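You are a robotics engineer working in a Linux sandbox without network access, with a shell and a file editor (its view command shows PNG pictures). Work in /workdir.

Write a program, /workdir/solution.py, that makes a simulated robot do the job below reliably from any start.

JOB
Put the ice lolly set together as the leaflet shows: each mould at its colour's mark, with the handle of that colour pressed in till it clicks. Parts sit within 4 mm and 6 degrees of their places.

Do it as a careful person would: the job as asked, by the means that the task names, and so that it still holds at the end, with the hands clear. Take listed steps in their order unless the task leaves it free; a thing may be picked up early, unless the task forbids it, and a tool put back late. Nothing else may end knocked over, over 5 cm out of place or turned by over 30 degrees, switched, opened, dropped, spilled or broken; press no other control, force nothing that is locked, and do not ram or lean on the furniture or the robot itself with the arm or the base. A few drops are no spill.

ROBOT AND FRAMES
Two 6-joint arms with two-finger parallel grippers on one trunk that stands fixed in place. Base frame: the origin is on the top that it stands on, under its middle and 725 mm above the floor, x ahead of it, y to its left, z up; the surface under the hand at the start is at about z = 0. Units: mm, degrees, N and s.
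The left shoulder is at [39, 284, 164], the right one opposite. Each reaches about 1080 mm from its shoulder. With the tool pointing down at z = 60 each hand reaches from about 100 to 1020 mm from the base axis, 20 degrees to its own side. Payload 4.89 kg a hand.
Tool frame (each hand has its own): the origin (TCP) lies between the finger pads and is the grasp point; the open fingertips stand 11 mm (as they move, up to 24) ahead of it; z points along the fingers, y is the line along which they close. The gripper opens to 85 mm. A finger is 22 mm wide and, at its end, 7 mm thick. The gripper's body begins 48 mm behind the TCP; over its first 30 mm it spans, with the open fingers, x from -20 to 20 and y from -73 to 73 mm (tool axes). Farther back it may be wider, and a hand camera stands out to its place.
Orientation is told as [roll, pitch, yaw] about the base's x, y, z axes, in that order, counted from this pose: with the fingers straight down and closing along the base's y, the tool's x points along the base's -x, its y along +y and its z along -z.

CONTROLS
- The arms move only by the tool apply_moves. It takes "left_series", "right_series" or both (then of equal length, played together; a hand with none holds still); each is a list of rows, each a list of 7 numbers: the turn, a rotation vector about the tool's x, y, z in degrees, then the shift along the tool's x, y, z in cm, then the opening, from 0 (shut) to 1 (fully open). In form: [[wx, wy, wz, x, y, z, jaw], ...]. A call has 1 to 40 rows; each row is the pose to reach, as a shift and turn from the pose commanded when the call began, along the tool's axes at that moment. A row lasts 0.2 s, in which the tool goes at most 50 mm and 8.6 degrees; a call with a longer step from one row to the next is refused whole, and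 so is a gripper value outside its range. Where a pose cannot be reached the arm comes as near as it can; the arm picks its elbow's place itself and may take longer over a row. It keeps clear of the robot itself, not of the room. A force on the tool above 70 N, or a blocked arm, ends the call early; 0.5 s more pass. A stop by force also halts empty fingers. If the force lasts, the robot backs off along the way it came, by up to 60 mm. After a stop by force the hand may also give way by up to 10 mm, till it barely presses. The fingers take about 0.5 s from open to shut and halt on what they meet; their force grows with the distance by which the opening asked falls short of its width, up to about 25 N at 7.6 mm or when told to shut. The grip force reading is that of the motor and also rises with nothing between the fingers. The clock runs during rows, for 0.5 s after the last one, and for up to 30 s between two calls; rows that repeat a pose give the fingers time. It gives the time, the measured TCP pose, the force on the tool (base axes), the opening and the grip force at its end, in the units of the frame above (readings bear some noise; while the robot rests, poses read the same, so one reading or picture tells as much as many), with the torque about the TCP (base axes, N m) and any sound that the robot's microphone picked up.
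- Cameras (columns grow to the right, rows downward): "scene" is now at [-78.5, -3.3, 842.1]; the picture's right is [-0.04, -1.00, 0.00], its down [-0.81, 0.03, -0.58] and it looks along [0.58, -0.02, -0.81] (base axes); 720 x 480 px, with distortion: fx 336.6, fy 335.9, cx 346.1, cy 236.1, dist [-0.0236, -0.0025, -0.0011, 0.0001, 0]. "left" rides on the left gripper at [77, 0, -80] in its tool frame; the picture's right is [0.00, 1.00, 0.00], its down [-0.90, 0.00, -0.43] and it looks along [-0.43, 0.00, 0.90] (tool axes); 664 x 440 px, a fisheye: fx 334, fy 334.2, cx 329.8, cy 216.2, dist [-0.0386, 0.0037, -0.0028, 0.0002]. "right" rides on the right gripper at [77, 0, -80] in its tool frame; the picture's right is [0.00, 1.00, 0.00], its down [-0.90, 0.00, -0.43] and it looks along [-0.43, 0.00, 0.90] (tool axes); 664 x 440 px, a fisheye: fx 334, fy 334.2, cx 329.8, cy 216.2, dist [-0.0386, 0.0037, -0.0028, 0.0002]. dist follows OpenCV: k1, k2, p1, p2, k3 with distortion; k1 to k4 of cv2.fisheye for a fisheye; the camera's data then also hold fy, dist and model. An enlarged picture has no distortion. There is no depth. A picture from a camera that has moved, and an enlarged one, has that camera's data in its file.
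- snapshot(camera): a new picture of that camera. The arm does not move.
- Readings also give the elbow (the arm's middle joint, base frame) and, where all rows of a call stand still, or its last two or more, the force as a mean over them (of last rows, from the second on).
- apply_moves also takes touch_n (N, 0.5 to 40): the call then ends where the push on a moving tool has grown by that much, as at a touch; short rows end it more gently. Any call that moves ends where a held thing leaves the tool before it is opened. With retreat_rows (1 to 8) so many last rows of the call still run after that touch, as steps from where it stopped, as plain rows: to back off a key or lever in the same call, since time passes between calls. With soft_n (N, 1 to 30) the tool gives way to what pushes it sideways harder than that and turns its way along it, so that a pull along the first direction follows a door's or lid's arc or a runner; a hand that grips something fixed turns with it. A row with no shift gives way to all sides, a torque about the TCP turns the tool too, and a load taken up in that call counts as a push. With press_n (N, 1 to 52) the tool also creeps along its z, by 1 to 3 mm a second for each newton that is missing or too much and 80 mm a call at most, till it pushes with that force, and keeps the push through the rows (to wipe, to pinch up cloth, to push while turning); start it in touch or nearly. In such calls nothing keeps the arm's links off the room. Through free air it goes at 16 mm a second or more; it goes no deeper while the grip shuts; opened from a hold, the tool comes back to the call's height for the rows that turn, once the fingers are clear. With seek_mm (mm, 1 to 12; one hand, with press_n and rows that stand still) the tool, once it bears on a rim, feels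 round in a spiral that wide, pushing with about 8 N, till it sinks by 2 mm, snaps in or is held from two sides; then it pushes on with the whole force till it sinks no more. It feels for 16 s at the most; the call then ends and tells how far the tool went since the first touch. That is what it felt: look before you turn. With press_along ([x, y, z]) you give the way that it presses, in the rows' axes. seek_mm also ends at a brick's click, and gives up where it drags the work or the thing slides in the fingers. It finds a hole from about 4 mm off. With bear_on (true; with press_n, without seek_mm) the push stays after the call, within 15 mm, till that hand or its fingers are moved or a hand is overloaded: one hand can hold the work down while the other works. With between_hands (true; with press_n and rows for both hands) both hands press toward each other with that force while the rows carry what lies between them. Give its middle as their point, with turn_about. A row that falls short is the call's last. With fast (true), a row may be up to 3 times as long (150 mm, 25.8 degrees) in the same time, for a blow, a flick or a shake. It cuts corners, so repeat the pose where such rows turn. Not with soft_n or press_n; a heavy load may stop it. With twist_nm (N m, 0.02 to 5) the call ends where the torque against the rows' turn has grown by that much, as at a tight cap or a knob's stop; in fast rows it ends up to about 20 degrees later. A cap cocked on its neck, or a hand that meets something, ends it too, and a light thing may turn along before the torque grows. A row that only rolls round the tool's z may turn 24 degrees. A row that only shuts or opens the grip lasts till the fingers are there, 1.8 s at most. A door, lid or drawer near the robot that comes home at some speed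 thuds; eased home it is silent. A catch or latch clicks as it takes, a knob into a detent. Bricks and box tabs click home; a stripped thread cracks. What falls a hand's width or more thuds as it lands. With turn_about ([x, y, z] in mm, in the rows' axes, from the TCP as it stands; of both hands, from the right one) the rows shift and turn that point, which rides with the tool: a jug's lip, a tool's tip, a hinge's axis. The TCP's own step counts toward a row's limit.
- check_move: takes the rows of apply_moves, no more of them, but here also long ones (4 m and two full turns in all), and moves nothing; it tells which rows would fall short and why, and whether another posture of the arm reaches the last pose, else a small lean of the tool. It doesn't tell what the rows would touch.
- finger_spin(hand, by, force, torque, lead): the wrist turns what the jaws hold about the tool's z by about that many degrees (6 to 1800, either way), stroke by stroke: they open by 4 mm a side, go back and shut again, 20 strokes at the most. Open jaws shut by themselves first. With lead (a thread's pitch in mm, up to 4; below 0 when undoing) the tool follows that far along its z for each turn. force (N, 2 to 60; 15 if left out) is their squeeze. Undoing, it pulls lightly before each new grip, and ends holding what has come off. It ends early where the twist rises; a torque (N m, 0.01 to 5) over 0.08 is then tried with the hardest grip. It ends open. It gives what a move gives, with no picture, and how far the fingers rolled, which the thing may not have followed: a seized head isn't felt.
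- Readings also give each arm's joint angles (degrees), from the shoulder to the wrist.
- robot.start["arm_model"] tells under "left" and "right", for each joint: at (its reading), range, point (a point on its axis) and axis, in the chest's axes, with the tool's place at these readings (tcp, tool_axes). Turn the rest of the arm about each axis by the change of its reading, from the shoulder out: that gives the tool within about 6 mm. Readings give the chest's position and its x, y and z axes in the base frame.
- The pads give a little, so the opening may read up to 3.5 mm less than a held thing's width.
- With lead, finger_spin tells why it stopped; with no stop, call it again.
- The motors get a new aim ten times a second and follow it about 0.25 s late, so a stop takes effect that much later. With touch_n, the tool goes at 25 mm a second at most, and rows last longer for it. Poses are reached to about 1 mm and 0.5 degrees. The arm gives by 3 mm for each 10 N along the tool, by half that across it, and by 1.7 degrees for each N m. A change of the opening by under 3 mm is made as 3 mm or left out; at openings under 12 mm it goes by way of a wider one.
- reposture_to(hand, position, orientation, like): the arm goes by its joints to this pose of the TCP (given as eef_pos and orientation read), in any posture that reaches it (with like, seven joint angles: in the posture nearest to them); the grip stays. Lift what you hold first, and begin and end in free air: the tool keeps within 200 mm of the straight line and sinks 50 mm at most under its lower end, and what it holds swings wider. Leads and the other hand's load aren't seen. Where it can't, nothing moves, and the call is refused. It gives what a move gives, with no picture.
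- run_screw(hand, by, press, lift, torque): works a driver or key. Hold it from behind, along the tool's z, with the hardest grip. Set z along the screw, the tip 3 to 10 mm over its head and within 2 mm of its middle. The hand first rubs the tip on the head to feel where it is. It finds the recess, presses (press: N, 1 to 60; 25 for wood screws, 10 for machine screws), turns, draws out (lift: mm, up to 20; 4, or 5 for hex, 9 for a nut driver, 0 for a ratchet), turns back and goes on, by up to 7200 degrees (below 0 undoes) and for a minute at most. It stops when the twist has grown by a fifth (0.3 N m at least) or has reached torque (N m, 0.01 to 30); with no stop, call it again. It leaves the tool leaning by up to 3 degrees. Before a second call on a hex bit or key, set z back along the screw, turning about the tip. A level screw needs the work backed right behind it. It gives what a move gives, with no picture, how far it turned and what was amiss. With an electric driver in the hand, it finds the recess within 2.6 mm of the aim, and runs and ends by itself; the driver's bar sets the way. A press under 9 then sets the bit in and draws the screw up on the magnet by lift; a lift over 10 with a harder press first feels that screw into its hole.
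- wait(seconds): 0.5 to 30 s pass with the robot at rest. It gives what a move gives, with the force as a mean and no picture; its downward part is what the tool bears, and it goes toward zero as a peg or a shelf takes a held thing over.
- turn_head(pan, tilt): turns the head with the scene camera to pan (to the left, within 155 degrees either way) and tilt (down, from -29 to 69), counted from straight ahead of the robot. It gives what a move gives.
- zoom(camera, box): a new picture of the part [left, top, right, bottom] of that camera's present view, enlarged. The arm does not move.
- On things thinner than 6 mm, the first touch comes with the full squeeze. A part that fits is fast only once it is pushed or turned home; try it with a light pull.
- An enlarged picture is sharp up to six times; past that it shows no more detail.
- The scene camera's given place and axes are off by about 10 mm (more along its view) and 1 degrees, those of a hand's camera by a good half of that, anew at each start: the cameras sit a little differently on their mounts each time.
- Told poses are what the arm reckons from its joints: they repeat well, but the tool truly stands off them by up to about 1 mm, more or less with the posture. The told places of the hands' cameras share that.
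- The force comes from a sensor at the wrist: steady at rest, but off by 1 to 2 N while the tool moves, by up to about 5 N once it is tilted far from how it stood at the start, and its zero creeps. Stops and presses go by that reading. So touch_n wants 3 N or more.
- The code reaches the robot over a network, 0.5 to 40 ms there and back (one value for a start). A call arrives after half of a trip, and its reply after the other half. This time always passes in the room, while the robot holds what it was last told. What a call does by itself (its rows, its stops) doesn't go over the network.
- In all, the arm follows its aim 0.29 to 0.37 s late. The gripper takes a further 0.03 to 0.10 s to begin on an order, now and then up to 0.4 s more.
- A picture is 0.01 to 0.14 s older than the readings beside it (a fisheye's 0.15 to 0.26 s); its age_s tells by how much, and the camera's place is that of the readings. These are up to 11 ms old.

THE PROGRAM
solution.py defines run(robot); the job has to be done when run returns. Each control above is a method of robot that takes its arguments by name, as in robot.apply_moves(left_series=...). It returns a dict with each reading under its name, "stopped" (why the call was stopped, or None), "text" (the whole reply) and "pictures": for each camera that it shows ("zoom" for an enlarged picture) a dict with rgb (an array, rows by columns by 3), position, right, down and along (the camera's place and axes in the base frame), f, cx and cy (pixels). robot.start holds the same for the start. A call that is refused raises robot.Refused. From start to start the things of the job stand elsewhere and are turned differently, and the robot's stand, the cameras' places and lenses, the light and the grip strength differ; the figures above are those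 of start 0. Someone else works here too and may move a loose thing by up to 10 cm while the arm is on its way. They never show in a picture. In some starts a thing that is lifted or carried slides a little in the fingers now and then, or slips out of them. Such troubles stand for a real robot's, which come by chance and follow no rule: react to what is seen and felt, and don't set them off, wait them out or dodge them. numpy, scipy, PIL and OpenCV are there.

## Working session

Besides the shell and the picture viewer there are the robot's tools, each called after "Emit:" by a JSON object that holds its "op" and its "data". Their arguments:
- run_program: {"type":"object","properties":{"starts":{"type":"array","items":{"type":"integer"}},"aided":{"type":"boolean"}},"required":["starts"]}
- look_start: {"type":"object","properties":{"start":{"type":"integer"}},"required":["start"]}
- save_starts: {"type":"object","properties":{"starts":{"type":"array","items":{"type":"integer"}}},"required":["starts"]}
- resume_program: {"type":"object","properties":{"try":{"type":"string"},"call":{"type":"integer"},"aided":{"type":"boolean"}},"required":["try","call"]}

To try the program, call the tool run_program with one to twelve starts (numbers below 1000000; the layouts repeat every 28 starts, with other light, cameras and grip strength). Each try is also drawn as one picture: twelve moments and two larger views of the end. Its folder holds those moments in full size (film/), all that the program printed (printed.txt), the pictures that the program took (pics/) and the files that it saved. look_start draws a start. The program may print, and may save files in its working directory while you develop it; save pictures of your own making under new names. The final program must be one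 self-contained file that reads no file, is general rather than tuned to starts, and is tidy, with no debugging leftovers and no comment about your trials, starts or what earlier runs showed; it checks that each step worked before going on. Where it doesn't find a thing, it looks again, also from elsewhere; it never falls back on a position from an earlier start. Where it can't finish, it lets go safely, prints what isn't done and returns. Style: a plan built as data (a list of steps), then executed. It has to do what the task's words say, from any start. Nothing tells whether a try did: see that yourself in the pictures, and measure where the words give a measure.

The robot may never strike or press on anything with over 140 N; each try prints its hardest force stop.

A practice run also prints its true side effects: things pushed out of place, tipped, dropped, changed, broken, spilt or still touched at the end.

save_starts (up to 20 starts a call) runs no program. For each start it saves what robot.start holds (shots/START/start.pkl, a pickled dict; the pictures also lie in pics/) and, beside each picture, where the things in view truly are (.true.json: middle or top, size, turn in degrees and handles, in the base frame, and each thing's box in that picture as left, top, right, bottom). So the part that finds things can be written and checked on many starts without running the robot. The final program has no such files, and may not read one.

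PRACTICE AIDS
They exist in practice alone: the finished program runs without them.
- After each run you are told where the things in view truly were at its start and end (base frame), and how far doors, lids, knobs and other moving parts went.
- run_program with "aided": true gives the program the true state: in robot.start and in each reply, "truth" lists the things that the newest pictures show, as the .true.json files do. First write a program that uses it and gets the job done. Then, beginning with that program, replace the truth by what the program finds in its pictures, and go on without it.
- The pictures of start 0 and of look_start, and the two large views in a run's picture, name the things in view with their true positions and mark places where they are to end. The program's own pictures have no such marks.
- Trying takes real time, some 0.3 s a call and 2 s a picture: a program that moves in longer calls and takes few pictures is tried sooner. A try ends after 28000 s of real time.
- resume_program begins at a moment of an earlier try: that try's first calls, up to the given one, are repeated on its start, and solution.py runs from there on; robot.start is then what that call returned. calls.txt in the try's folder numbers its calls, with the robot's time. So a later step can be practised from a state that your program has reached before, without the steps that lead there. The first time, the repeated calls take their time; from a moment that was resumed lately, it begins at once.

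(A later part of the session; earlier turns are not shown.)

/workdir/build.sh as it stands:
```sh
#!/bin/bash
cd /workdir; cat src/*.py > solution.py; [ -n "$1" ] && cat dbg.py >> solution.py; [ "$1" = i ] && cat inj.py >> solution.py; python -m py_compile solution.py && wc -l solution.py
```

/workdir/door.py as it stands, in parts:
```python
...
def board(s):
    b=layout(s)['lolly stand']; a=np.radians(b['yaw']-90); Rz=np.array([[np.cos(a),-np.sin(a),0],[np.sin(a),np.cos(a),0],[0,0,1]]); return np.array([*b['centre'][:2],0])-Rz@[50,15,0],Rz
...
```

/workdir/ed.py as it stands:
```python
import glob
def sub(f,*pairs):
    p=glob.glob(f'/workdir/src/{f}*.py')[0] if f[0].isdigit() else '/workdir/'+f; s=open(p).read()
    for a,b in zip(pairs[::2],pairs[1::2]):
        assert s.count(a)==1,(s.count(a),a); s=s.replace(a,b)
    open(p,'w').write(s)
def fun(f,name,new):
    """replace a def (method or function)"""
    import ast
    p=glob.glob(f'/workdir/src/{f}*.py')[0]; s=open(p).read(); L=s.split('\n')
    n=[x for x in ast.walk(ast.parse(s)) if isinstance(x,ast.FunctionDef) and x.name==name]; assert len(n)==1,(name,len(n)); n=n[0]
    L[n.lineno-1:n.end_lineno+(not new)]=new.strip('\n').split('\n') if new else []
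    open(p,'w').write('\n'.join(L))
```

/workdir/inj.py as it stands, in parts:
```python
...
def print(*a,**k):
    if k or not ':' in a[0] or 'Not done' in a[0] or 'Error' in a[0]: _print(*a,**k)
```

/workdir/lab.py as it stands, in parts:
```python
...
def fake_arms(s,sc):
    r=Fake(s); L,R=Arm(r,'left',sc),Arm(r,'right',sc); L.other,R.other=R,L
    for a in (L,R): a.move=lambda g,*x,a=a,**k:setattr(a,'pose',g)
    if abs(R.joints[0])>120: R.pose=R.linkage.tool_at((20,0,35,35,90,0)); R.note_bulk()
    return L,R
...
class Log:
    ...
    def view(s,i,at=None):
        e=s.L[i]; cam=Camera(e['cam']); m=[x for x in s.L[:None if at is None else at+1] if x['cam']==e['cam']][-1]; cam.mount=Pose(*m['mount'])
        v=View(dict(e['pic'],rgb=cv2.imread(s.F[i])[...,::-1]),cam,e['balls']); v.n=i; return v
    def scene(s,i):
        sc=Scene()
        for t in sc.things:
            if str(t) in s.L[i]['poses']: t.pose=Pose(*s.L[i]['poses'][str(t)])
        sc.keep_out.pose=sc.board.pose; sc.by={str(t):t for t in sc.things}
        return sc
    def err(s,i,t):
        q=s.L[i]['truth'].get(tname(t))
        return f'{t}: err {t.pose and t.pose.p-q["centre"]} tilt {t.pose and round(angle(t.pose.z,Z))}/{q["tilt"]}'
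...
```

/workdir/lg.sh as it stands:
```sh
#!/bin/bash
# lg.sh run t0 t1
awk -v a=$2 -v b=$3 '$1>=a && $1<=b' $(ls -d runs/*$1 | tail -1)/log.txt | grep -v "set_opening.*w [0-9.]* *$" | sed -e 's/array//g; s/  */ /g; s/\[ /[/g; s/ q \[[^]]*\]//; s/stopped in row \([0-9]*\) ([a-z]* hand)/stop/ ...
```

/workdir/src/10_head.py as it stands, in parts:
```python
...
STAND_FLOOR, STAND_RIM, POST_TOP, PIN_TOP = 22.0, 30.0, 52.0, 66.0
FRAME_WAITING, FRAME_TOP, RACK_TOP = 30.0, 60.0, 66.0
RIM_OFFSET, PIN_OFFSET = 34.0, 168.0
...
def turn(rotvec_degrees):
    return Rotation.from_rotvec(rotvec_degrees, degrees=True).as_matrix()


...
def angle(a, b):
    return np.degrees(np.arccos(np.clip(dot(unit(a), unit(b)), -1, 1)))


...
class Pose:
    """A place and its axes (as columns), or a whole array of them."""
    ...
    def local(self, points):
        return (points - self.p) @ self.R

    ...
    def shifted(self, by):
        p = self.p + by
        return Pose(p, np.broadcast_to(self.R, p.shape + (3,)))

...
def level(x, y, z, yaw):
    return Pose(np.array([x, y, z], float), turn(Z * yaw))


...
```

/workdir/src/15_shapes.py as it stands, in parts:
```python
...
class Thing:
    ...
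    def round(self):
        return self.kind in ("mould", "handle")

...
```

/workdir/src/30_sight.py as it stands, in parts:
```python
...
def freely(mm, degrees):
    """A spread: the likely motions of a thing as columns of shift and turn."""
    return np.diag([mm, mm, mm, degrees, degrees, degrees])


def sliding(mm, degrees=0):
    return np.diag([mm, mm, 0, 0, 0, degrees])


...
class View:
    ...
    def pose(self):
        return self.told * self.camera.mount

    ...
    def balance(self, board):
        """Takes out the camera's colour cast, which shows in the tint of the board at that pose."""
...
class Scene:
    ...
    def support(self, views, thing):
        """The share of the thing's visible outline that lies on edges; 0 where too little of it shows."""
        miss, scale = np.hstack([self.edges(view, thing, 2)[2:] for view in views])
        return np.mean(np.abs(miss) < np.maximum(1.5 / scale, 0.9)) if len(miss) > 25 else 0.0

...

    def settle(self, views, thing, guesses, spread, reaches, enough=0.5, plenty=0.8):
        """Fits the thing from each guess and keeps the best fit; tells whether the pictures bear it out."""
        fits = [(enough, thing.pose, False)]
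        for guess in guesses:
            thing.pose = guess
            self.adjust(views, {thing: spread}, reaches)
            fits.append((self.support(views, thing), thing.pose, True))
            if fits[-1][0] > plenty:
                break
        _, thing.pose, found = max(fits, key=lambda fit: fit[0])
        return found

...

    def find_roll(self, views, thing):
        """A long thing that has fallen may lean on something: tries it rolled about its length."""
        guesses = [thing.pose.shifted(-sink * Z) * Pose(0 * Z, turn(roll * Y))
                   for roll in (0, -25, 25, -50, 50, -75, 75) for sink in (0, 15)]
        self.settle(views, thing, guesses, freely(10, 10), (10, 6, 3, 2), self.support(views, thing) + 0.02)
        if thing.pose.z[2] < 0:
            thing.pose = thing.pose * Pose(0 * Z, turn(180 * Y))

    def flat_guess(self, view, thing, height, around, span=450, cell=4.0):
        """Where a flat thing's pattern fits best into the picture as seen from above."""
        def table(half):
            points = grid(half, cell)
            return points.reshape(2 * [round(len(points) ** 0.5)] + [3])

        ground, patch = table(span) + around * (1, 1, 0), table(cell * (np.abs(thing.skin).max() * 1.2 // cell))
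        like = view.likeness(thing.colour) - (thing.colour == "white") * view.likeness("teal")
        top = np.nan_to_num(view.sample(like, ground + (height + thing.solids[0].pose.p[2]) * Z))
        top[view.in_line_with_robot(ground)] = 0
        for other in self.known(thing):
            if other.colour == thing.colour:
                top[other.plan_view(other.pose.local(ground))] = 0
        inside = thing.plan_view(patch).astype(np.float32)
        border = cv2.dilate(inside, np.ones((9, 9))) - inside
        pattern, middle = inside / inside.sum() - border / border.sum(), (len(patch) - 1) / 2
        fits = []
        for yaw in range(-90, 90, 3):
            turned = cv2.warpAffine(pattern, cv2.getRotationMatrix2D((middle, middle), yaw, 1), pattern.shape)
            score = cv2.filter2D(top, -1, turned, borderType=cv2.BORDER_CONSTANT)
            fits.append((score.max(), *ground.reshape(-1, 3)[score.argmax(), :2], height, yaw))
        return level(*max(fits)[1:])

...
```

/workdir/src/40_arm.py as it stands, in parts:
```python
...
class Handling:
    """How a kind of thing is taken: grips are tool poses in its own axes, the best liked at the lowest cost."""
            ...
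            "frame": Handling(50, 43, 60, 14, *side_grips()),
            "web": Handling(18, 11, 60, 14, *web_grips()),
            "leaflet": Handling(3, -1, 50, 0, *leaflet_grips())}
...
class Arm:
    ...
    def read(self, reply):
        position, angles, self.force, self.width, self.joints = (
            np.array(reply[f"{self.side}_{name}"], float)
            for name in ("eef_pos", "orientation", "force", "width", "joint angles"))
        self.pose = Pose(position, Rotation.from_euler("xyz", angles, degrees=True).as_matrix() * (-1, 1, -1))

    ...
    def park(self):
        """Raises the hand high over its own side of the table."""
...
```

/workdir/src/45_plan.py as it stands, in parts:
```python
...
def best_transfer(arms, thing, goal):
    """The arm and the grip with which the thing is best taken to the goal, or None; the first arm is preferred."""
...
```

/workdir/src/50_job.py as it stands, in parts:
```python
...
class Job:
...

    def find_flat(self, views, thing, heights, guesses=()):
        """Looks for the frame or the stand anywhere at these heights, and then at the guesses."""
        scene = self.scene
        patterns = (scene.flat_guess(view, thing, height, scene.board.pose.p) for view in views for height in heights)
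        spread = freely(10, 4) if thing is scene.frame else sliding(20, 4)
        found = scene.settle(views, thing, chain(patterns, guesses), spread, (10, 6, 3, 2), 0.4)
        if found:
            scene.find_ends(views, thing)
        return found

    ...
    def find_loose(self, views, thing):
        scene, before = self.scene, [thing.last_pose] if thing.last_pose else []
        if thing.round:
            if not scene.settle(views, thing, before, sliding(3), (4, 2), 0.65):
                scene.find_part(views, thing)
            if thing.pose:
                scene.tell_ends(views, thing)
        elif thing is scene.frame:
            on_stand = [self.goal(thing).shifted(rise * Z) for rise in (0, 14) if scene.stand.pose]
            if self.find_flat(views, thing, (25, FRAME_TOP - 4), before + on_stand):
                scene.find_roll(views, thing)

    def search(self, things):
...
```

```bash
cd /workdir && python - <<'E'
from ed import *
sub('40','Handling(18, 11, 60, 14','Handling(22, 11, 60, 14')
E
./build.sh i; cat > t21.py <<'E'
from lab import *
g=Log('026_start16')
for a,b in((15,14),(19,18)):
    sc=g.scene(a); sc.stand.pose=level(550,-85,0,0); V=[g.view(a),g.view(b)]
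    for v in V: v.balance(sc.board.pose)
    j=Job.__new__(Job); j.scene=sc; sc.frame.last_pose=level(549,-85,116,0); sc.frame.pose=None
    t=time.time(); j.find_loose(V,sc.frame); print(g.err(a,sc.frame),sc.support(V,sc.frame),time.time()-t)
L,R=fake_arms(16,sc); R.park(); L.park()
for f in (0,1):
    sc.frame.fumbles=f
    x=best_transfer([L,R],sc.frame,sc.stand.pose*level(0,0,56,0)); print(f,x and (x.cost,angle(x.pick.z,-Z),angle(x.put.z,-Z),sc.frame.pose.local(x.pick.p)))
E
python t21.py
```

```text
1844 solution.py
frame: err [-0.2 -0.3 -0.1] tilt 41/139 0.8518518518518519 4.497859001159668
frame: err [ 0.  -0.4 -0.3] tilt 40/139 0.8480620155038759 4.692442178726196
0 None
1 (np.float64(12.346745188805343), np.float64(30.18429216810585), np.float64(9.999999999999975), array([-2.1, -0. , 11.9]))
```

Emit:
{"op": "run_program", "data": {"starts": [16,3,7,20], "aided": true}}

```text
start 16: the program ran to its end; ended at 156 s after 57 calls; force stops 0; side effects: none; picture: runs/027_start16/film.png
truly, at the start (base frame, mm): lolly frame middle [390.0, -40.0, 30.0], turned 90.0 degrees; red lolly mould middle [427.0, -462.0, 36.0], turned -2.0 degrees; orange lolly mould middle [390.0, -400.0, 48.0], turned 90.0 degrees; yellow lolly mould middle [465.0, -260.0, 48.0], turned 90.0 degrees; green lolly mould middle [390.0, -260.0, 48.0], turned 90.0 degrees; blue lolly mould middle [390.0, -330.0, 48.0], turned 90.0 degrees; purple lolly mould middle [465.0, -330.0, 48.0], turned 90.0 degrees; red lolly handle middle [450.0, 135.0, 64.0], turned 90.0 degrees; orange lolly handle middle [610.0, 200.0, 64.0], turned 90.0 degrees; yellow lolly handle middle [530.0, 200.0, 64.0], turned 90.0 degrees; green lolly handle middle [610.0, 135.0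, 64.0], turned 90.0 degrees; blue lolly handle middle [450.0, 200.0, 64.0], turned 90.0 degrees; purple lolly handle middle [530.0, 135.0, 64.0], turned 90.0 degrees; lolly stand middle [550.0, -85.0, 39.0], turned 90.0 degrees; lolly board middle [500.0, -100.0, 33.0], turned 90.0 degrees
truly, at the end (base frame, mm): lolly frame middle [473.0, -75.0, 31.0], turned 96.0 degrees; red lolly mould middle [427.0, -462.0, 36.0], turned -2.0 degrees; orange lolly mould middle [390.0, -400.0, 48.0], turned 90.0 degrees; yellow lolly mould middle [446.0, -265.0, 49.0], turned 94.0 degrees; green lolly mould middle [390.0, -260.0, 48.0], turned 90.0 degrees; blue lolly mould middle [390.0, -330.0, 48.0], turned 90.0 degrees; purple lolly mould middle [465.0, -330.0, 48.0], turned 90.0 degrees; red lolly handle middle [451.0, 136.0, 64.0], turned 81.0 degrees; orange lolly handle middle [610.0, 200.0, 64.0], turned 90.0 degrees; yellow lolly handle middle [530.0, 200.0, 64.0], turned 90.0 degrees; green lolly handle middle [610.0, 135.0, 64.0], turned 90.0 degrees; blue lolly handle middle [450.0, 200.0, 64.0], turned 90.0 degrees; purple lolly handle middle [530.0, 135.0, 64.0], turned 90.0 degrees
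Not done: frame onto the stand's pins; red mould to its mark; orange mould to its mark; yellow mould to its mark; green mould to its mark; blue mould to its mark; purple mould to its mark; leaflet back from where the moulds needed it; red handle clicked in; orange handle clicked in; yellow handle clicked in; green handle clicked in; blue handle clicked in; purple handle clicked in; look the set over

start 3: the program ran to its end; ended at 654 s after 342 calls; force stops 0; side effects: none; picture: runs/027_start3/film.png
truly, at the start (base frame, mm): lolly frame middle [390.0, 10.0, 30.0], turned 90.0 degrees; red lolly mould middle [415.0, -416.0, 36.0], turned -42.0 degrees; orange lolly mould middle [390.0, -350.0, 48.0], turned 90.0 degrees; yellow lolly mould middle [481.0, -169.0, 48.0], turned 1.0 degrees; green lolly mould middle [390.0, -210.0, 48.0], turned 90.0 degrees; blue lolly mould middle [390.0, -280.0, 48.0], turned 90.0 degrees; purple lolly mould middle [502.0, -305.0, 48.0], turned 126.0 degrees; red lolly handle middle [450.0, 185.0, 64.0], turned 90.0 degrees; orange lolly handle middle [610.0, 250.0, 64.0], turned 90.0 degrees; yellow lolly handle middle [530.0, 250.0, 64.0], turned 90.0 degrees; green lolly handle middle [610.0, 185.0, 64.0], turned 90.0 degrees; blue lolly handle middle [450.0, 250.0, 64.0], turned 90.0 degrees; purple lolly handle middle [530.0, 185.0, 64.0], turned 90.0 degrees; lolly board middle [500.0, -50.0, 33.0], turned 90.0 degrees; lolly stand middle [550.0, -35.0, 39.0], turned 90.0 degrees
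truly, at the end (base frame, mm): lolly frame middle [551.0, -35.0, 56.0], turned 90.0 degrees; red lolly mould middle [550.0, -165.0, 58.0], turned -26.0 degrees; orange lolly mould middle [551.0, -113.0, 58.0], turned 78.0 degrees; yellow lolly mould middle [550.0, -62.0, 58.0], turned 16.0 degrees; green lolly mould middle [549.0, -9.0, 58.0], turned 75.0 degrees; blue lolly mould middle [551.0, 43.0, 58.0], turned 120.0 degrees; purple lolly mould middle [551.0, 96.0, 58.0], turned 157.0 degrees; red lolly handle middle [550.0, -165.0, 86.0], turned 60.0 degrees; orange lolly handle middle [551.0, -113.0, 86.0], turned 60.0 degrees; yellow lolly handle middle [550.0, -62.0, 86.0], turned 60.0 degrees; green lolly handle middle [549.0, -9.0, 86.0], turned 76.0 degrees; blue lolly handle middle [551.0, 43.0, 86.0], turned 75.0 degrees; purple lolly handle middle [551.0, 96.0, 86.0], turned 75.0 degrees
The lolly set is put together.

start 7: the program ran to its end; ended at 691 s after 365 calls; force stops 0; side effects: none; picture: runs/027_start7/film.png
truly, at the start (base frame, mm): lolly frame middle [269.0, -71.0, 30.0], turned 135.0 degrees; red lolly mould middle [658.0, -289.0, 36.0], turned -155.0 degrees; orange lolly mould middle [563.0, -403.0, 36.0], turned 117.0 degrees; yellow lolly mould middle [477.0, -173.0, 48.0], turned 135.0 degrees; green lolly mould middle [424.0, -226.0, 48.0], turned 135.0 degrees; blue lolly mould middle [512.0, -260.0, 48.0], turned -118.0 degrees; purple lolly mould middle [554.0, -188.0, 48.0], turned -165.0 degrees; red lolly handle middle [187.0, 95.0, 64.0], turned 135.0 degrees; orange lolly handle middle [255.0, 255.0, 64.0], turned 135.0 degrees; yellow lolly handle middle [198.0, 198.0, 64.0],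 turned 135.0 degrees; green lolly handle middle [301.0, 209.0, 64.0], turned 135.0 degrees; blue lolly handle middle [141.0, 141.0, 64.0], turned 135.0 degrees; purple lolly handle middle [244.0, 152.0, 64.0], turned 135.0 degrees; lolly stand middle [414.0, 11.0, 39.0], turned 135.0 degrees; lolly leaflet middle [258.0, -345.0, 133.0], turned 126.0 degrees; lolly board middle [389.0, -35.0, 33.0], turned 135.0 degrees
truly, at the end (base frame, mm): lolly frame middle [413.0, 12.0, 56.0], turned 135.0 degrees; red lolly mould middle [504.0, -80.0, 58.0], turned -160.0 degrees; orange lolly mould middle [468.0, -44.0, 58.0], turned 117.0 degrees; yellow lolly mould middle [432.0, -6.0, 58.0], turned 150.0 degrees; green lolly mould middle [394.0, 30.0, 58.0], turned 151.0 degrees; blue lolly mould middle [357.0, 68.0, 58.0], turned -103.0 degrees; purple lolly mould middle [321.0, 106.0, 58.0], turned -150.0 degrees; red lolly handle middle [504.0, -80.0, 86.0], turned 156.0 degrees; orange lolly handle middle [468.0, -44.0, 86.0], turned 105.0 degrees; yellow lolly handle middle [432.0, -6.0, 86.0], turned 121.0 degrees; green lolly handle middle [394.0, 30.0, 86.0], turned 121.0 degrees; blue lolly handle middle [357.0, 68.0, 86.0], turned 150.0 degrees; purple lolly handle middle [321.0, 106.0, 86.0], turned 135.0 degrees
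The lolly set is put together.

start 20: the program ran to its end; ended at 671 s after 351 calls; force stops 0; side effects: none; picture: runs/027_start20/film.png
truly, at the start (base frame, mm): lolly frame middle [390.0, 10.0, 30.0], turned 90.0 degrees; red lolly mould middle [476.0, -387.0, 48.0], turned -151.0 degrees; orange lolly mould middle [361.0, -443.0, 36.0], turned -34.0 degrees; yellow lolly mould middle [465.0, -210.0, 48.0], turned 90.0 degrees; green lolly mould middle [390.0, -210.0, 48.0], turned 90.0 degrees; blue lolly mould middle [390.0, -280.0, 48.0], turned 90.0 degrees; purple lolly mould middle [465.0, -280.0, 48.0], turned 90.0 degrees; red lolly handle middle [450.0, 185.0, 64.0], turned 90.0 degrees; orange lolly handle middle [610.0, 250.0, 64.0], turned 90.0 degrees; yellow lolly handle middle [530.0, 250.0, 64.0], turned 90.0 degrees; green lolly handle middle [610.0, 185.0, 64.0], turned 90.0 degrees; blue lolly handle middle [450.0, 250.0, 64.0], turned 90.0 degrees; purple lolly handle middle [530.0, 185.0, 64.0], turned 90.0 degrees; lolly stand middle [550.0, -35.0, 39.0], turned 90.0 degrees; lolly board middle [500.0, -50.0, 33.0], turned 90.0 degrees; lolly leaflet middle [191.0, -140.0, 133.0], turned 89.0 degrees
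truly, at the end (base frame, mm): lolly frame middle [550.0, -35.0, 56.0], turned 90.0 degrees; red lolly mould middle [550.0, -165.0, 58.0], turned -151.0 degrees; orange lolly mould middle [549.0, -113.0, 58.0], turned -19.0 degrees; yellow lolly mould middle [550.0, -60.0, 58.0], turned 106.0 degrees; green lolly mould middle [551.0, -9.0, 58.0], turned 119.0 degrees; blue lolly mould middle [550.0, 43.0, 58.0], turned 120.0 degrees; purple lolly mould middle [551.0, 96.0, 58.0], turned 118.0 degrees; red lolly handle middle [550.0, -165.0, 86.0], turned 61.0 degrees; orange lolly handle middle [549.0, -113.0, 86.0], turned 60.0 degrees; yellow lolly handle middle [550.0, -60.0, 86.0], turned 68.0 degrees; green lolly handle middle [551.0, -9.0, 86.0], turned 75.0 degrees; blue lolly handle middle [550.0, 43.0, 86.0], turned 75.0 degrees; purple lolly handle middle [551.0, 96.0, 86.0], turned 75.0 degrees
The lolly set is put together.
```

```bash
cd /workdir && ./lg.sh 027_start16 145 400 190 | grep -v find_ends | head -40; for d in runs/027_start{3,7,20}; do echo "== $d"; grep -E "INJECT|TROUBLE |in recover" $d/log.txt | grep '!!' | cut -c1-100 | head -14; done
```

```text
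 147 # find_flat [15, 14] True 0.54 frame: err [74.3 -12. 9.8] tilt 1.4/139 yaw -3.76
 149 # find_roll [15, 14] True 0.88 frame: err [64.7 -10.3 -13.2] tilt 7.2/139 yaw -5.93
 158 !! lose __init__ frame: err [64.7 -10.3 -13.2] tilt 7.2/139 yaw -5.93
 158 !! TROUBLE the frame cannot be reached by either hand
 158 !! lose recover stand: err [-0.2 -0.1] tilt 0.0/0 yaw 0.11
 163 l travel [549.8 -91.2 262.3] d [-0.2 -0. 0.2] tilt 0 F [0. 0. -0.1] w 60.3 
 165 !! lose find_set stand: None true ([550.0, -85.0, 39.0], 0)
 166 # find_set [18, 17] True 0.86 set: [549.7 -85.1 0. ] true None
 169 # find_flat [18, 17] True 0.88 frame: err [64.7 -10.1 -13.1] tilt 7.1/139 yaw -5.91
 169 # find_roll [18, 17] False 0.88 frame: err [64.7 -10.1 -13.1] tilt 7.1/139 yaw -5.91
 177 !! lose __init__ frame: err [64.7 -10.1 -13.1] tilt 7.1/139 yaw -5.91
 177 !! TROUBLE the frame cannot be reached by either hand
 177 !! lose recover stand: err [-0.3 -0.1] tilt 0.0/0 yaw 0.12
 182 !! lose find_set stand: None true ([550.0, -85.0, 39.0], 0)
 182 # find_set [21, 20] True 0.86 set: [549.8 -85.2 0. ] true None
 185 # find_flat [21, 20] True 0.88 frame: err [64.7 -10.4 -13.2] tilt 7.1/139 yaw -5.92
 186 # find_roll [21, 20] False 0.88 frame: err [64.7 -10.4 -13.2] tilt 7.1/139 yaw -5.92
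 196 !! lose __init__ frame: err [64.7 -10.4 -13.2] tilt 7.1/139 yaw -5.92
 196 !! TROUBLE the frame cannot be reached by either hand
 196 !! lose recover stand: err [-0.2 -0.2] tilt 0.0/0 yaw 0.12
 200 l travel [549.8 -91.3 262.3] d [-0.2 0.1 0.2] tilt 0 F [0. -0.1 -0.2] w 60.3 
 202 !! lose find_set stand: None true ([550.0, -85.0, 39.0], 0)
 202 # find_set [24, 23] True 0.86 set: [549.8 -85.2 0. ] true None
 205 # find_flat [24, 23] True 0.89 frame: err [64.8 -10.5 -13.5] tilt 7.5/139 yaw -5.92
 205 # find_roll [24, 23] False 0.89 frame: err [64.8 -10.5 -13.5] tilt 7.5/139 yaw -5.92
 212 !! lose __init__ frame: err [64.8 -10.5 -13.5] tilt 7.5/139 yaw -5.92
 212 !! TROUBLE the frame cannot be reached by either hand
 212 !! lose recover stand: err [-0.2 -0.2] tilt 0.0/0 yaw 0.11
 216 l travel [549.8 -91.3 262.3] d [-0.4 0.3 -1.1] tilt 0 F [0. -0.3 -0.1] w 60.3 
 217 !! lose find_set stand: None true ([550.0, -85.0, 39.0], 0)
 218 # find_set [27, 26] True 0.86 set: [549.8 -85.2 0. ] true None
 221 # find_flat [27, 26] True 0.88 frame: err [64.8 -10.6 -13.7] tilt 8.0/139 yaw -5.94
 222 # find_roll [27, 26] False 0.88 frame: err [64.8 -10.6 -13.7] tilt 8.0/139 yaw -5.94
 228 l travel [440.1 350.8 638.3] d [2. -0.2 0.9] tilt 0 F [-0.4 -0.4 -0.1] w 60.3 
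 228 end
== runs/027_start3
 109 !! INJECT moved frame [-9.3 57.9  0. ]
 117 !! TROUBLE the frame is not where it was
 240 !! INJECT stand moved, holding orange mould [  8.5 -29.2   0. ]
 248 !! TROUBLE the stand is not where it was
 254 !! in recover the orange mould slipped out of the fingers
 291 !! TROUBLE the orange mould slipped out of the fingers
 348 !! INJECT moved green mould [-50.  -16.1   0. ]
 354 !! TROUBLE the green mould is not where it was
 570 !! INJECT moved red handle [-55.9 -60.9   0. ]
 576 !! TROUBLE the red handle is not where it was
 758 !! INJECT moved green handle [-20.2 -20.1   0. ]
 764 !! TROUBLE the green handle is not where it was
== runs/027_start7
 110 !! INJECT moved frame [-66.   10.8   0. ]
 119 !! TROUBLE the frame is not where it was
 149 !! INJECT drop frame [341.5 -29.6 104. ]
 152 !! TROUBLE the frame dropped on purpose
 209 !! INJECT moved red mould [-48.4 -43.5   0. ]
 216 !! TROUBLE the red mould is not where it was
 247 !! INJECT stand moved, holding red mould [-23.4  35.5   0. ]
 254 !! TROUBLE the stand is not where it was
 282 !! INJECT moved orange mould [ 58.9 -40.6   0. ]
 291 !! TROUBLE the orange mould is not where it was
 446 !! INJECT moved blue mould [67.  31.2  0. ]
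 452 !! TROUBLE the blue mould is not where it was
 621 !! INJECT stand moved, holding red handle [  4.2 -36.6   0. ]
 627 !! TROUBLE the red mould is not where it was
== runs/027_start20
  88 !! INJECT moved frame [-35.5  -6.6   0. ]
  96 !! TROUBLE the frame is not where it was
 126 !! INJECT stand moved, holding frame [25.  42.8  0. ]
 136 !! TROUBLE the stand is not where it was
 363 !! INJECT moved green mould [-37.2  26.6   0. ]
 368 !! TROUBLE the green mould is not where it was
 397 !! INJECT stand moved, holding green mould [37.5 12.3  0. ]
 404 !! TROUBLE the stand is not where it was
 589 !! TROUBLE the green mould slipped out of the fingers
 769 !! INJECT moved yellow handle [ 19.9 -31.7   0. ]
 775 !! TROUBLE the yellow handle is not where it was
```

```bash
cd /workdir && python - <<'E'
from ed import *
import re
sub('50','''            if self.find_flat(views, thing, (25, FRAME_TOP - 4), before + on_stand):
                scene.find_roll(views, thing)
''','''            self.find_flat(views, thing, (25, FRAME_TOP - 4), before + on_stand, (0, -25, 25, -50, 50))
''',
'''    def find_flat(self, views, thing, heights, guesses=()):
        """Looks for the frame or the stand anywhere at these heights, and then at the guesses."""
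''','''    def find_flat(self, views, thing, heights, guesses=(), rolls=(0,)):
        """Looks for the frame or the stand anywhere at these heights and at the guesses, rolled about its length."""
''',
'''        spread = freely(10, 4) if thing is scene.frame else sliding(20, 4)
        found = scene.settle(views, thing, chain(patterns, guesses), spread, (10, 6, 3, 2), 0.4)
''','''        rolled = [place * Pose(0 * Z, turn(roll * Y)) for roll, place in product(rolls, chain(patterns, guesses))]
        spread = freely(10, 8) if thing is scene.frame else sliding(20, 4)
        found = scene.settle(views, thing, rolled, spread, (10, 6, 3, 2), 0.4)
''')
s=open('src/30_sight.py').read()
a=s.index('    def find_roll'); b=s.index('    def flat_guess')
open('src/30_sight.py','w').write(s[:a]+s[b:])
sub('30','''            fits.append((self.support(views, thing), thing.pose, True))
''','''            fits.append((0 if self.sunk(thing) else self.support(views, thing), thing.pose, True))
''','''    def settle(self''','''    def sunk(self, thing):
        """Whether it is the frame, fitted into the stand's floor, which looks much like it."""
        inside = (RIM_OFFSET, PIN_OFFSET, STAND_FLOOR + 2)
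        return thing is self.frame and self.stand.pose and (np.abs(self.stand.pose.local(thing.pose.p)) < inside).all()

    def settle(self''')
E
cat > t21.py <<'E'
from lab import *
for run,pairs in (('026_start16',((15,14),(19,18))),('027_start16',((15,14),(18,17),(21,20))),('026_start0',((10,9),(16,15))),('026_start5',((18,17),))):
  g=Log(run)
  for a,b in pairs:
    sc=g.scene(a); q=g.L[a]['truth']['lolly stand']; sc.stand.pose=level(*q['centre'][:2],0,q['yaw']-90); V=[g.view(a),g.view(b)]
    for v in V: v.balance(sc.board.pose)
    j=Job.__new__(Job); j.scene=sc; sc.frame.last_pose=sc.stand.pose.shifted(116*Z); sc.frame.pose=None
    t=time.time(); j.find_loose(V,sc.frame); print(run,g.err(a,sc.frame),round(sc.support(V,sc.frame),2),round(time.time()-t,1))
E
python t21.py; ./lg.sh 027_start3 246 300 170 | grep -v find_ends | head -30
```

```text
026_start16 frame: err [-0.2 -0.3  0.1] tilt 41/139 0.86 5.3
026_start16 frame: err [ 0.  -0.4 -0.4] tilt 40/139 0.85 5.7
027_start16 frame: err [-0.2 -0.3 -0.2] tilt 41/139 0.86 5.4
027_start16 frame: err [-0.3 -0.4 -0.3] tilt 41/139 0.85 5.4
027_start16 frame: err [-0.2 -0.4 -0.3] tilt 41/139 0.86 4.9
026_start0 frame: err [0.7 0.2 0. ] tilt 10/10 0.95 3.6
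026_start0 frame: err [ 1.3 -0.2  0.4] tilt 1/0 1.0 3.2
026_start5 frame: err [ 2.2 -0.3 -2.5] tilt 7/6 0.93 3.5
 247 l travel [570.3 -163.5 183. ] d [0.6 -0.1 0. ] tilt 0 F [-0.6 0. -0.3] w 34.0 
 248 # check_grasp [22] True 0.95 orange mould: err [0.2 -0.3 0. ] tilt 0.3/0
 248 grasp orange mould true slide [0.1 -0. -0. ] 0 seen [0. 0. 0.] 0.0
 248 # seat [22] False 0.00 stand: err [8.5 -28.5] tilt 0.0/0 yaw -0.73
 248 !! lose __init__ stand: err [8.5 -28.5] tilt 0.0/0 yaw -0.73
 248 !! TROUBLE the stand is not where it was
 254 !! lose __init__ orange mould: err [-139.3 174.1 -55.6] tilt 0.1/0
 254 l travel [429.9 11.9 127. ] d [1.6 -1.4 0.4] tilt 0 F [0.2 0.5 0. ] w 0.0 ['TROUBLE the orange mould slipped out of the fingers']
 254 !! in recover the orange mould slipped out of the fingers
 254 !! lose catch_up frame: err [9. -28.7 -0. ] tilt 0.0/0 yaw -0.67
 254 !! lose catch_up red mould: err [6.8 -28.3 -0. ] tilt 0.0/0
 258 l travel [561.6 -68.7 262.3] d [0.2 0.5 0.5] tilt 0 F [-0.4 0.4 -0.7] w 0.0 
 260 !! lose find_set stand: None true ([550.0, -35.0, 39.0], 0)
 260 !! lose find_set frame: None true ([550.0, -35.0, 56.0], 0)
 260 !! lose find_set red mould: None true ([551.0, -165.0, 58.0], 0)
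 260 # find_set [25, 24] False set: None true None
 262 # find_flat [25, 24] True 0.87 set: [549.9 -34. 0. ] true None
 263 # find_set [25, 24] True 0.98 frame: err [0.5 1. -0. ] tilt 0.0/0 yaw 0.08
 263 # find_set [25, 24] True 0.89 red mould: err [-0.2 0.6 -0. ] tilt 0.0/0
 268 l travel [434.8 4.8 262.3] d [-0.4 -0.6 -1.1] tilt 0 F [0.2 0. 0. ] w 0.0 
 270 # find_loose [27, 26] False orange mould: None true ([459.0, -25.0, 48.0], 0)
 270 # find_part [27, 26] True 0.85 orange mould: err [1. -0.6 -3.7] tilt 0.3/0
 270 # comes_to_rest [27, 26] True 0.88 orange mould: err [0.1 0.3 0. ] tilt 0.0/0
 270 # mouth 0.32 orange mould: err [0.1 0.3 0. ] tilt 0.0/0
 270 == choose orange mould left 0>0 cost 1 [550.6 -112. 58. ]
 273 l travel [459.1 -24.7 153.8] d [0.2 0.5 0.4] tilt 0 F [-0.4 0.3 -0.1] w 0.0 
 276 # follow_part [28] True 0.99 orange mould: err [0.2 -0.2 0.2] tilt 0.3/0
 276 # comes_to_rest [28] True 1.00 orange mould: err [0.2 -0.1 0. ] tilt 0.0/0
 276 # mouth 0.31 orange mould: err [0.2 -0.1 0. ] tilt 0.0/0
 279 l travel [459.2 -25.1 125. ] d [0.1 -1. 0. ] tilt 0 F [0.1 0.2 0.2] w 54.8 
```

```bash
cd /workdir && cat inj_drop.py; ./lg.sh 027_start20 400 600 170 | grep -E "green|TROUBLE|choose" | head -30
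```

```text
# ---- drop injection (development only)
MAXBAD=16;_dropped=set();_rng=[None];PROB={'handle':.6,'mould':.3,'frame':.3,'leaflet':0}
@_wrap(Job,'seat')
def _(f,s,arm,put):
    t=arm.held; _rng[0]=_rng[0] or np.random.default_rng(int(abs(s.robot.start['left_eef_pos'][0])*10)+SEED); r=_rng[0]
    if t not in _dropped:
        _dropped.add(t)
        if r.random()<PROB[t.kind]:
            st=[arm.pose]+arm.route(arm.pose,put.shifted(Z*HANDLING[t.kind].lift))
            if len(st)==2:
                ln=arm.linkage.line(*st); k=int(r.random()*(len(ln)-1)); arm.move(ln[k]); arm.held=None; _p('!! INJECT',t,t.pose.p)
                arm.move(ln[-1],opening=arm.width+10,step=20); t.pose=arm.pose*arm.grasp; raise Lost(t,'dropped on purpose')
    return f(s,arm,put)
SEED=0
 404 # check_grasp [38] True 0.96 green mould: err [-0.1 -0.4 0.4] tilt 0.5/0
 404 grasp green mould true slide [0.1 0.2 0. ] 0 seen [0. 0. 0.] 0.0
 404 !! TROUBLE the stand is not where it was
 433 == choose blue mould left 0>0 cost 1 [550.9 42.7 58. ]
 484 == choose purple mould left 0>0 cost 1 [550.7 94.9 58. ]
 571 == choose green mould left 0>0 cost 1 [550.9 -7.2 58. ]
 576 # follow_part [50] True 0.94 green mould: err [0.5 -0.4 -0.1] tilt 0.4/0
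 576 # comes_to_rest [50] True 0.94 green mould: err [0.6 -0.3 0. ] tilt 0.0/0
 576 # mouth 0.30 green mould: err [0.6 -0.3 0. ] tilt 0.0/0
 589 !! lose __init__ green mould: err [0.4 0.3 95.6] tilt 0.0/0
 589 l pick_up [430.5 10.7 173.6] d [-0.1 0.5 -0.4] tilt 0 F [0.4 1. -0.7] w 0.9 ['TROUBLE the green mould slipped out of the fingers']
 589 !! TROUBLE the green mould slipped out of the fingers
 594 # find_loose [52, 51] False green mould: None true ([430.0, 11.0, 48.0], 0)
 594 # find_part [52, 51] True 0.82 green mould: err [-0.4 -0.3 -2.8] tilt 0.5/0
 594 # comes_to_rest [52, 51] True 0.80 green mould: err [0.6 -0.1 0. ] tilt 0.0/0
 594 # mouth 0.31 green mould: err [0.6 -0.1 0. ] tilt 0.0/0
 596 == choose green mould left 0>0 cost 1 [550.9 -7.4 58. ]
 600 # follow_part [54] True 0.91 green mould: err [0.4 -0.8 -0.7] tilt 0.3/0
 600 # comes_to_rest [54] True 0.91 green mould: err [0.4 -0.4 0. ] tilt 0.0/0
 600 # mouth 0.30 green mould: err [0.4 -0.4 0. ] tilt 0.0/0
```

```bash
cd /workdir && ./build.sh i
```

```text
1841 solution.py
```

Emit:
{"op": "run_program", "data": {"starts": [16], "aided": true}}

```text
start 16: the program ran to its end; ended at 982 s after 479 calls; force stops 0; side effects: none; picture: runs/028_start16/film.png
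truly, at the start (base frame, mm): lolly frame middle [390.0, -40.0, 30.0], turned 90.0 degrees; red lolly mould middle [427.0, -462.0, 36.0], turned -2.0 degrees; orange lolly mould middle [390.0, -400.0, 48.0], turned 90.0 degrees; yellow lolly mould middle [465.0, -260.0, 48.0], turned 90.0 degrees; green lolly mould middle [390.0, -260.0, 48.0], turned 90.0 degrees; blue lolly mould middle [390.0, -330.0, 48.0], turned 90.0 degrees; purple lolly mould middle [465.0, -330.0, 48.0], turned 90.0 degrees; red lolly handle middle [450.0, 135.0, 64.0], turned 90.0 degrees; orange lolly handle middle [610.0, 200.0, 64.0], turned 90.0 degrees; yellow lolly handle middle [530.0, 200.0, 64.0], turned 90.0 degrees; green lolly handle middle [610.0, 135.0, 64.0], turned 90.0 degrees; blue lolly handle middle [450.0, 200.0, 64.0], turned 90.0 degrees; purple lolly handle middle [530.0, 135.0, 64.0], turned 90.0 degrees; lolly stand middle [550.0, -85.0, 39.0], turned 90.0 degrees; lolly board middle [500.0, -100.0, 33.0], turned 90.0 degrees
truly, at the end (base frame, mm): lolly frame middle [559.0, -85.0, 56.0], turned 93.0 degrees; red lolly mould middle [566.0, -215.0, 58.0], turned 28.0 degrees; orange lolly mould middle [564.0, -164.0, 58.0], turned 89.0 degrees; yellow lolly mould middle [561.0, -112.0, 58.0], turned 93.0 degrees; green lolly mould middle [558.0, -59.0, 58.0], turned 120.0 degrees; blue lolly mould middle [556.0, -8.0, 58.0], turned 120.0 degrees; purple lolly mould middle [553.0, 45.0, 58.0], turned 119.0 degrees; red lolly handle middle [566.0, -215.0, 86.0], turned 47.0 degrees; orange lolly handle middle [564.0, -164.0, 86.0], turned 60.0 degrees; yellow lolly handle middle [561.0, -112.0, 86.0], turned 61.0 degrees; green lolly handle middle [558.0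, -59.0, 86.0], turned 75.0 degrees; blue lolly handle middle [556.0, -8.0, 86.0], turned 61.0 degrees; purple lolly handle middle [553.0, 45.0, 86.0], turned 75.0 degrees
The lolly set is put together.
```

```bash
cd /workdir && grep -E "INJECT|TROUBLE |in recover|MOVED lolly stand" runs/028_start16/log.txt | grep '!!' | cut -c1-120 | head -30; ./lg.sh 028_start16 130 260 190 | grep -v find_ends | head -50; ls runs/028_start16
```

```text
  75 !! INJECT moved frame [-0.7 31.2  0. ]
  83 !! TROUBLE the frame is not where it was
 116 !! INJECT drop frame [516.  -75.5 109.9]
 118 !! TROUBLE the frame dropped on purpose
 164 !! MOVED lolly stand [550.0, -85.0, 39.0] [558.0, -85.0, 39.0] 0
 165 !! TROUBLE the stand is not where it was
 208 !! TROUBLE the frame is not where it was
 298 !! INJECT stand moved, holding red mould [ 4.  24.6  0. ]
 305 !! TROUBLE the stand is not where it was
 407 !! INJECT moved orange mould [ 52.3 -36.    0. ]
 414 !! TROUBLE the orange mould is not where it was
 809 !! INJECT moved red handle [17.6 37.5  0. ]
 813 !! TROUBLE the red handle is not where it was
 833 !! INJECT stand moved, holding red handle [-44.5 -32.6   0. ]
 838 !! TROUBLE the red mould is not where it was
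1035 !! INJECT moved blue handle [-21.2  16.1   0. ]
1040 !! TROUBLE the blue handle is not where it was
1065 !! INJECT stand moved, holding blue handle [-36.8   7.    0. ]
1068 !! TROUBLE the blue mould is not where it was
 136 l travel [477.5 -103.2 175.2] d [0.3 -0.2 -0.2] tilt 0 F [0.2 -0.2 0.1] w 60.3 
 137 # examine [17] True 0.99 frame: err [-0.3 0.2 0.4] tilt 41.4/139 yaw -0.28
 137 == choose frame left 31>10 cost 15 [549.8 -84.9 56. ]
 140 l travel [484. -75.3 89.7] d [-0.6 -0. -0.4] tilt 32 F [-0.6 -0.4 0. ] w 60.3 
 143 # examine [18] True 0.99 frame: err [-0.2 0.3 0.6] tilt 41.3/139 yaw -0.28
 145 l travel [484.1 -75.2 71.9] d [0.2 -0. -0.3] tilt 31 F [-1. -0.7 -0.2] w 42.0 
 151 l lower [484.1 -75.2 41.9] d [-0.3 0.5 -0.4] tilt 31 F [-0.4 -0.2 -0.4] w 42.0 {'touch_n': 6} 
 161 l pick_up [484.3 -74.7 101.7] d [-0.6 -0.1 0.4] tilt 31 F [-0.7 -0.4 -1.4] w 15.3 
 163 l travel [502.7 -85.3 127.9] d [0.5 0.5 0.1] tilt 10 F [0. -0.1 -0.6] w 15.3 
 164 !! MOVED lolly frame [478.0, -76.0, 31.0] [514.0, -85.0, 110.0] 140
 164 !! MOVED yellow lolly mould [444.0, -265.0, 49.0] [431.0, -276.0, 36.0] 101
 164 !! MOVED lolly stand [550.0, -85.0, 39.0] [558.0, -85.0, 39.0] 0
 165 # check_grasp [19] False 0.10 frame: err [-9.1 -0.3 6.1] tilt 0.5/140 yaw -0.37
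 165 # check_grasp [19] True 0.57 frame: err [-2.3 -0.4 -1.2] tilt 34.9/140 yaw 0.62
 165 GRASP frame true slide [-7.9 0.4 7.5] 140 seen [-5.4 -0.1 8.4] 35.1
 165 # seat [19] False 0.23 stand: err [-8.2 0.1] tilt 0.0/0 yaw -2.94
 165 !! lose __init__ stand: err [-8.2 0.1] tilt 0.0/0 yaw -2.94
 165 !! TROUBLE the stand is not where it was
 171 l lower [503.2 -84.8 180. ] d [-0.4 0.4 -0.5] tilt 10 F [-0.1 -0.1 -0.9] w 15.3 {'touch_n': 25} 
 176 l travel [494.4 -74.2 94.4] d [1.2 -0.6 0.2] tilt 66 F [-1.9 -1.2 -1.4] w 15.3 
 182 l lower [494.4 -74.2 34.4] d [-0.5 -0.6 10.3] tilt 66 F [-4.7 -1.3 2.1] w 15.3 {'touch_n': 5} ['stop: touch; the commanded pose now l']
 187 l release [493.9 -74.8 104.9] d [-0.1 0. 0.1] tilt 66 F [-2.1 -0.8 -1.3] w 34.4 
 187 !! lose recover stand: None true ([558.0, -85.0, 39.0], 0)
 189 l travel [555.1 -87.9 262.3] d [0.8 0. 0.3] tilt 0 F [-0.4 0.2 -0.1] w 34.4 
 190 !! MOVED lolly frame [514.0, -85.0, 110.0] [472.0, -76.0, 21.0] 178
 191 !! lose find_set stand: None true ([558.0, -85.0, 39.0], 0)
 191 # find_set [21, 20] False set: None true None
 193 # find_flat [21, 20] True 0.90 set: [558.1 -84.4 0. ] true None
 197 !! lose catch_up yellow mould: err [34.3 16. 12. ] tilt 0.0/101
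 198 l travel [470.6 -263. 262.3] d [0. 0.4 -0.4] tilt 0 F [0.2 0. -0.2] w 34.4 
 200 # find_loose [24, 23] False yellow mould: None true ([431.0, -276.0, 36.0], 101)
 203 # find_part [24, 23] True 0.72 yellow mould: err [-0.6 0.1 2.2] tilt 73.9/101
 203 # mouth 0.00 yellow mould: err [-0.6 0.1 2.2] tilt 73.9/101
 207 l travel [501.2 -90.1 176.4] d [-0.6 -0.2 0.1] tilt 0 F [-0.3 -0.3 0.2] w 34.4 
 208 # examine [25] False 0.19 frame: err [5.4 -0.4 10.8] tilt 41.2/178 yaw -1.20
 208 !! lose __init__ frame: err [5.4 -0.4 10.8] tilt 41.2/178 yaw -1.20
 208 !! TROUBLE the frame is not where it was
 208 !! lose recover stand: err [0.1 0.6] tilt 0.0/0 yaw 0.09
 210 l travel [563.4 -87.5 262.3] d [-0.1 0.2 0.2] tilt 0 F [-0.2 -0.3 -0.4] w 34.4 
 211 !! lose find_set stand: None true ([558.0, -85.0, 39.0], 0)
 212 # find_set [27, 26] True 0.90 set: [557.7 -84.4 0. ] true None
 215 # find_flat [27, 26] True 0.96 frame: err [-0.4 -0.2 1.4] tilt 2.8/178 yaw 0.09
 218 == choose frame left 3>0 cost 7 [557.7 -84.4 56. ]
 221 l travel [470.9 -75.7 88.3] d [-0.1 -0.8 -0. ] tilt 3 F [0.3 -0.1 0.3] w 34.4 
 224 # examine [29] True 0.99 frame: err [0.1 -0.3 0.6] tilt 1.8/178 yaw 0.05
 226 l travel [472.2 -75.8 69.5] d [0.3 0.5 0.2] tilt 2 F [-0.3 0.1 0.1] w 42.4 
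 227 l lower [472.2 -75.8 39.5] d [0.4 -0.6 0.2] tilt 2 F [-0.3 -0.1 0. ] w 42.4 {'touch_n': 6} 
 235 l pick_up [472.6 -76.4 99.7] d [-0.4 0.4 0. ] tilt 2 F [-0.2 0. -1.6] w 14.8 
 237 l travel [512.7 -83.5 134. ] d [0.4 -0.4 -0.2] tilt 0 F [-0.7 -0.2 -1.3] w 14.8 
 238 # check_grasp [30] True 1.00 frame: err [-0.2 0.4 0.3] tilt 0.4/179 yaw -0.21
calls.txt
film
film.png
log.pkl
log.txt
pics
printed.txt
solution.py
```

View /workdir/runs/028_start16/film.png

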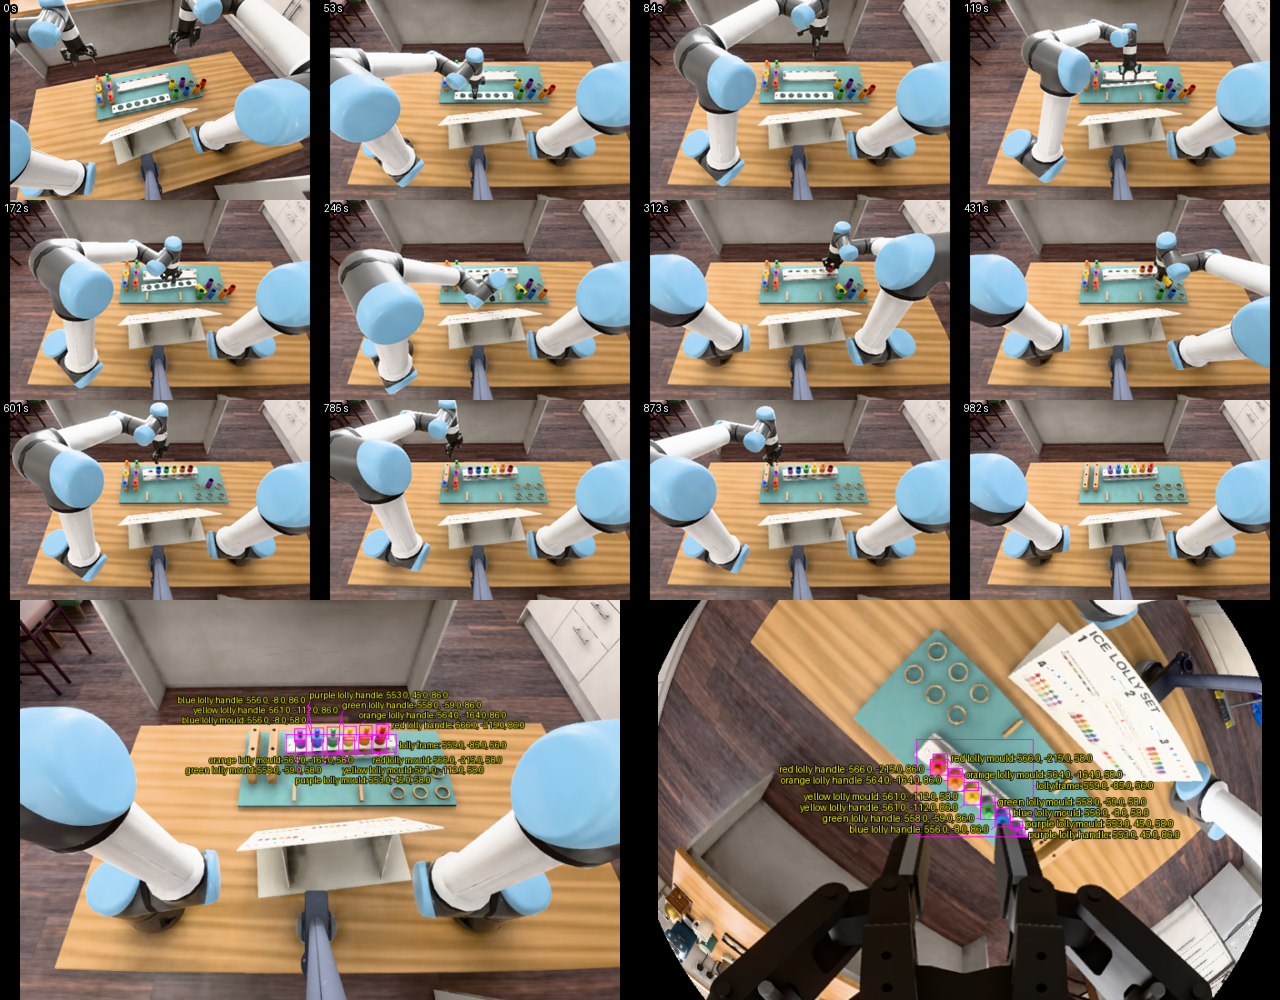

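```bash
cd /workdir && ./build.sh d && sed -e "s/raise Lost(/raise Fumbled(/; s/'handle':.6,'mould':.3,'frame':.3/'handle':.35,'mould':.25,'frame':0/; s/SEED=0/SEED=3/" inj_drop.py >> solution.py && tail -3 inj.py >> solution.py && python -m py_compile solution.py
```

```text
1806 solution.py
```

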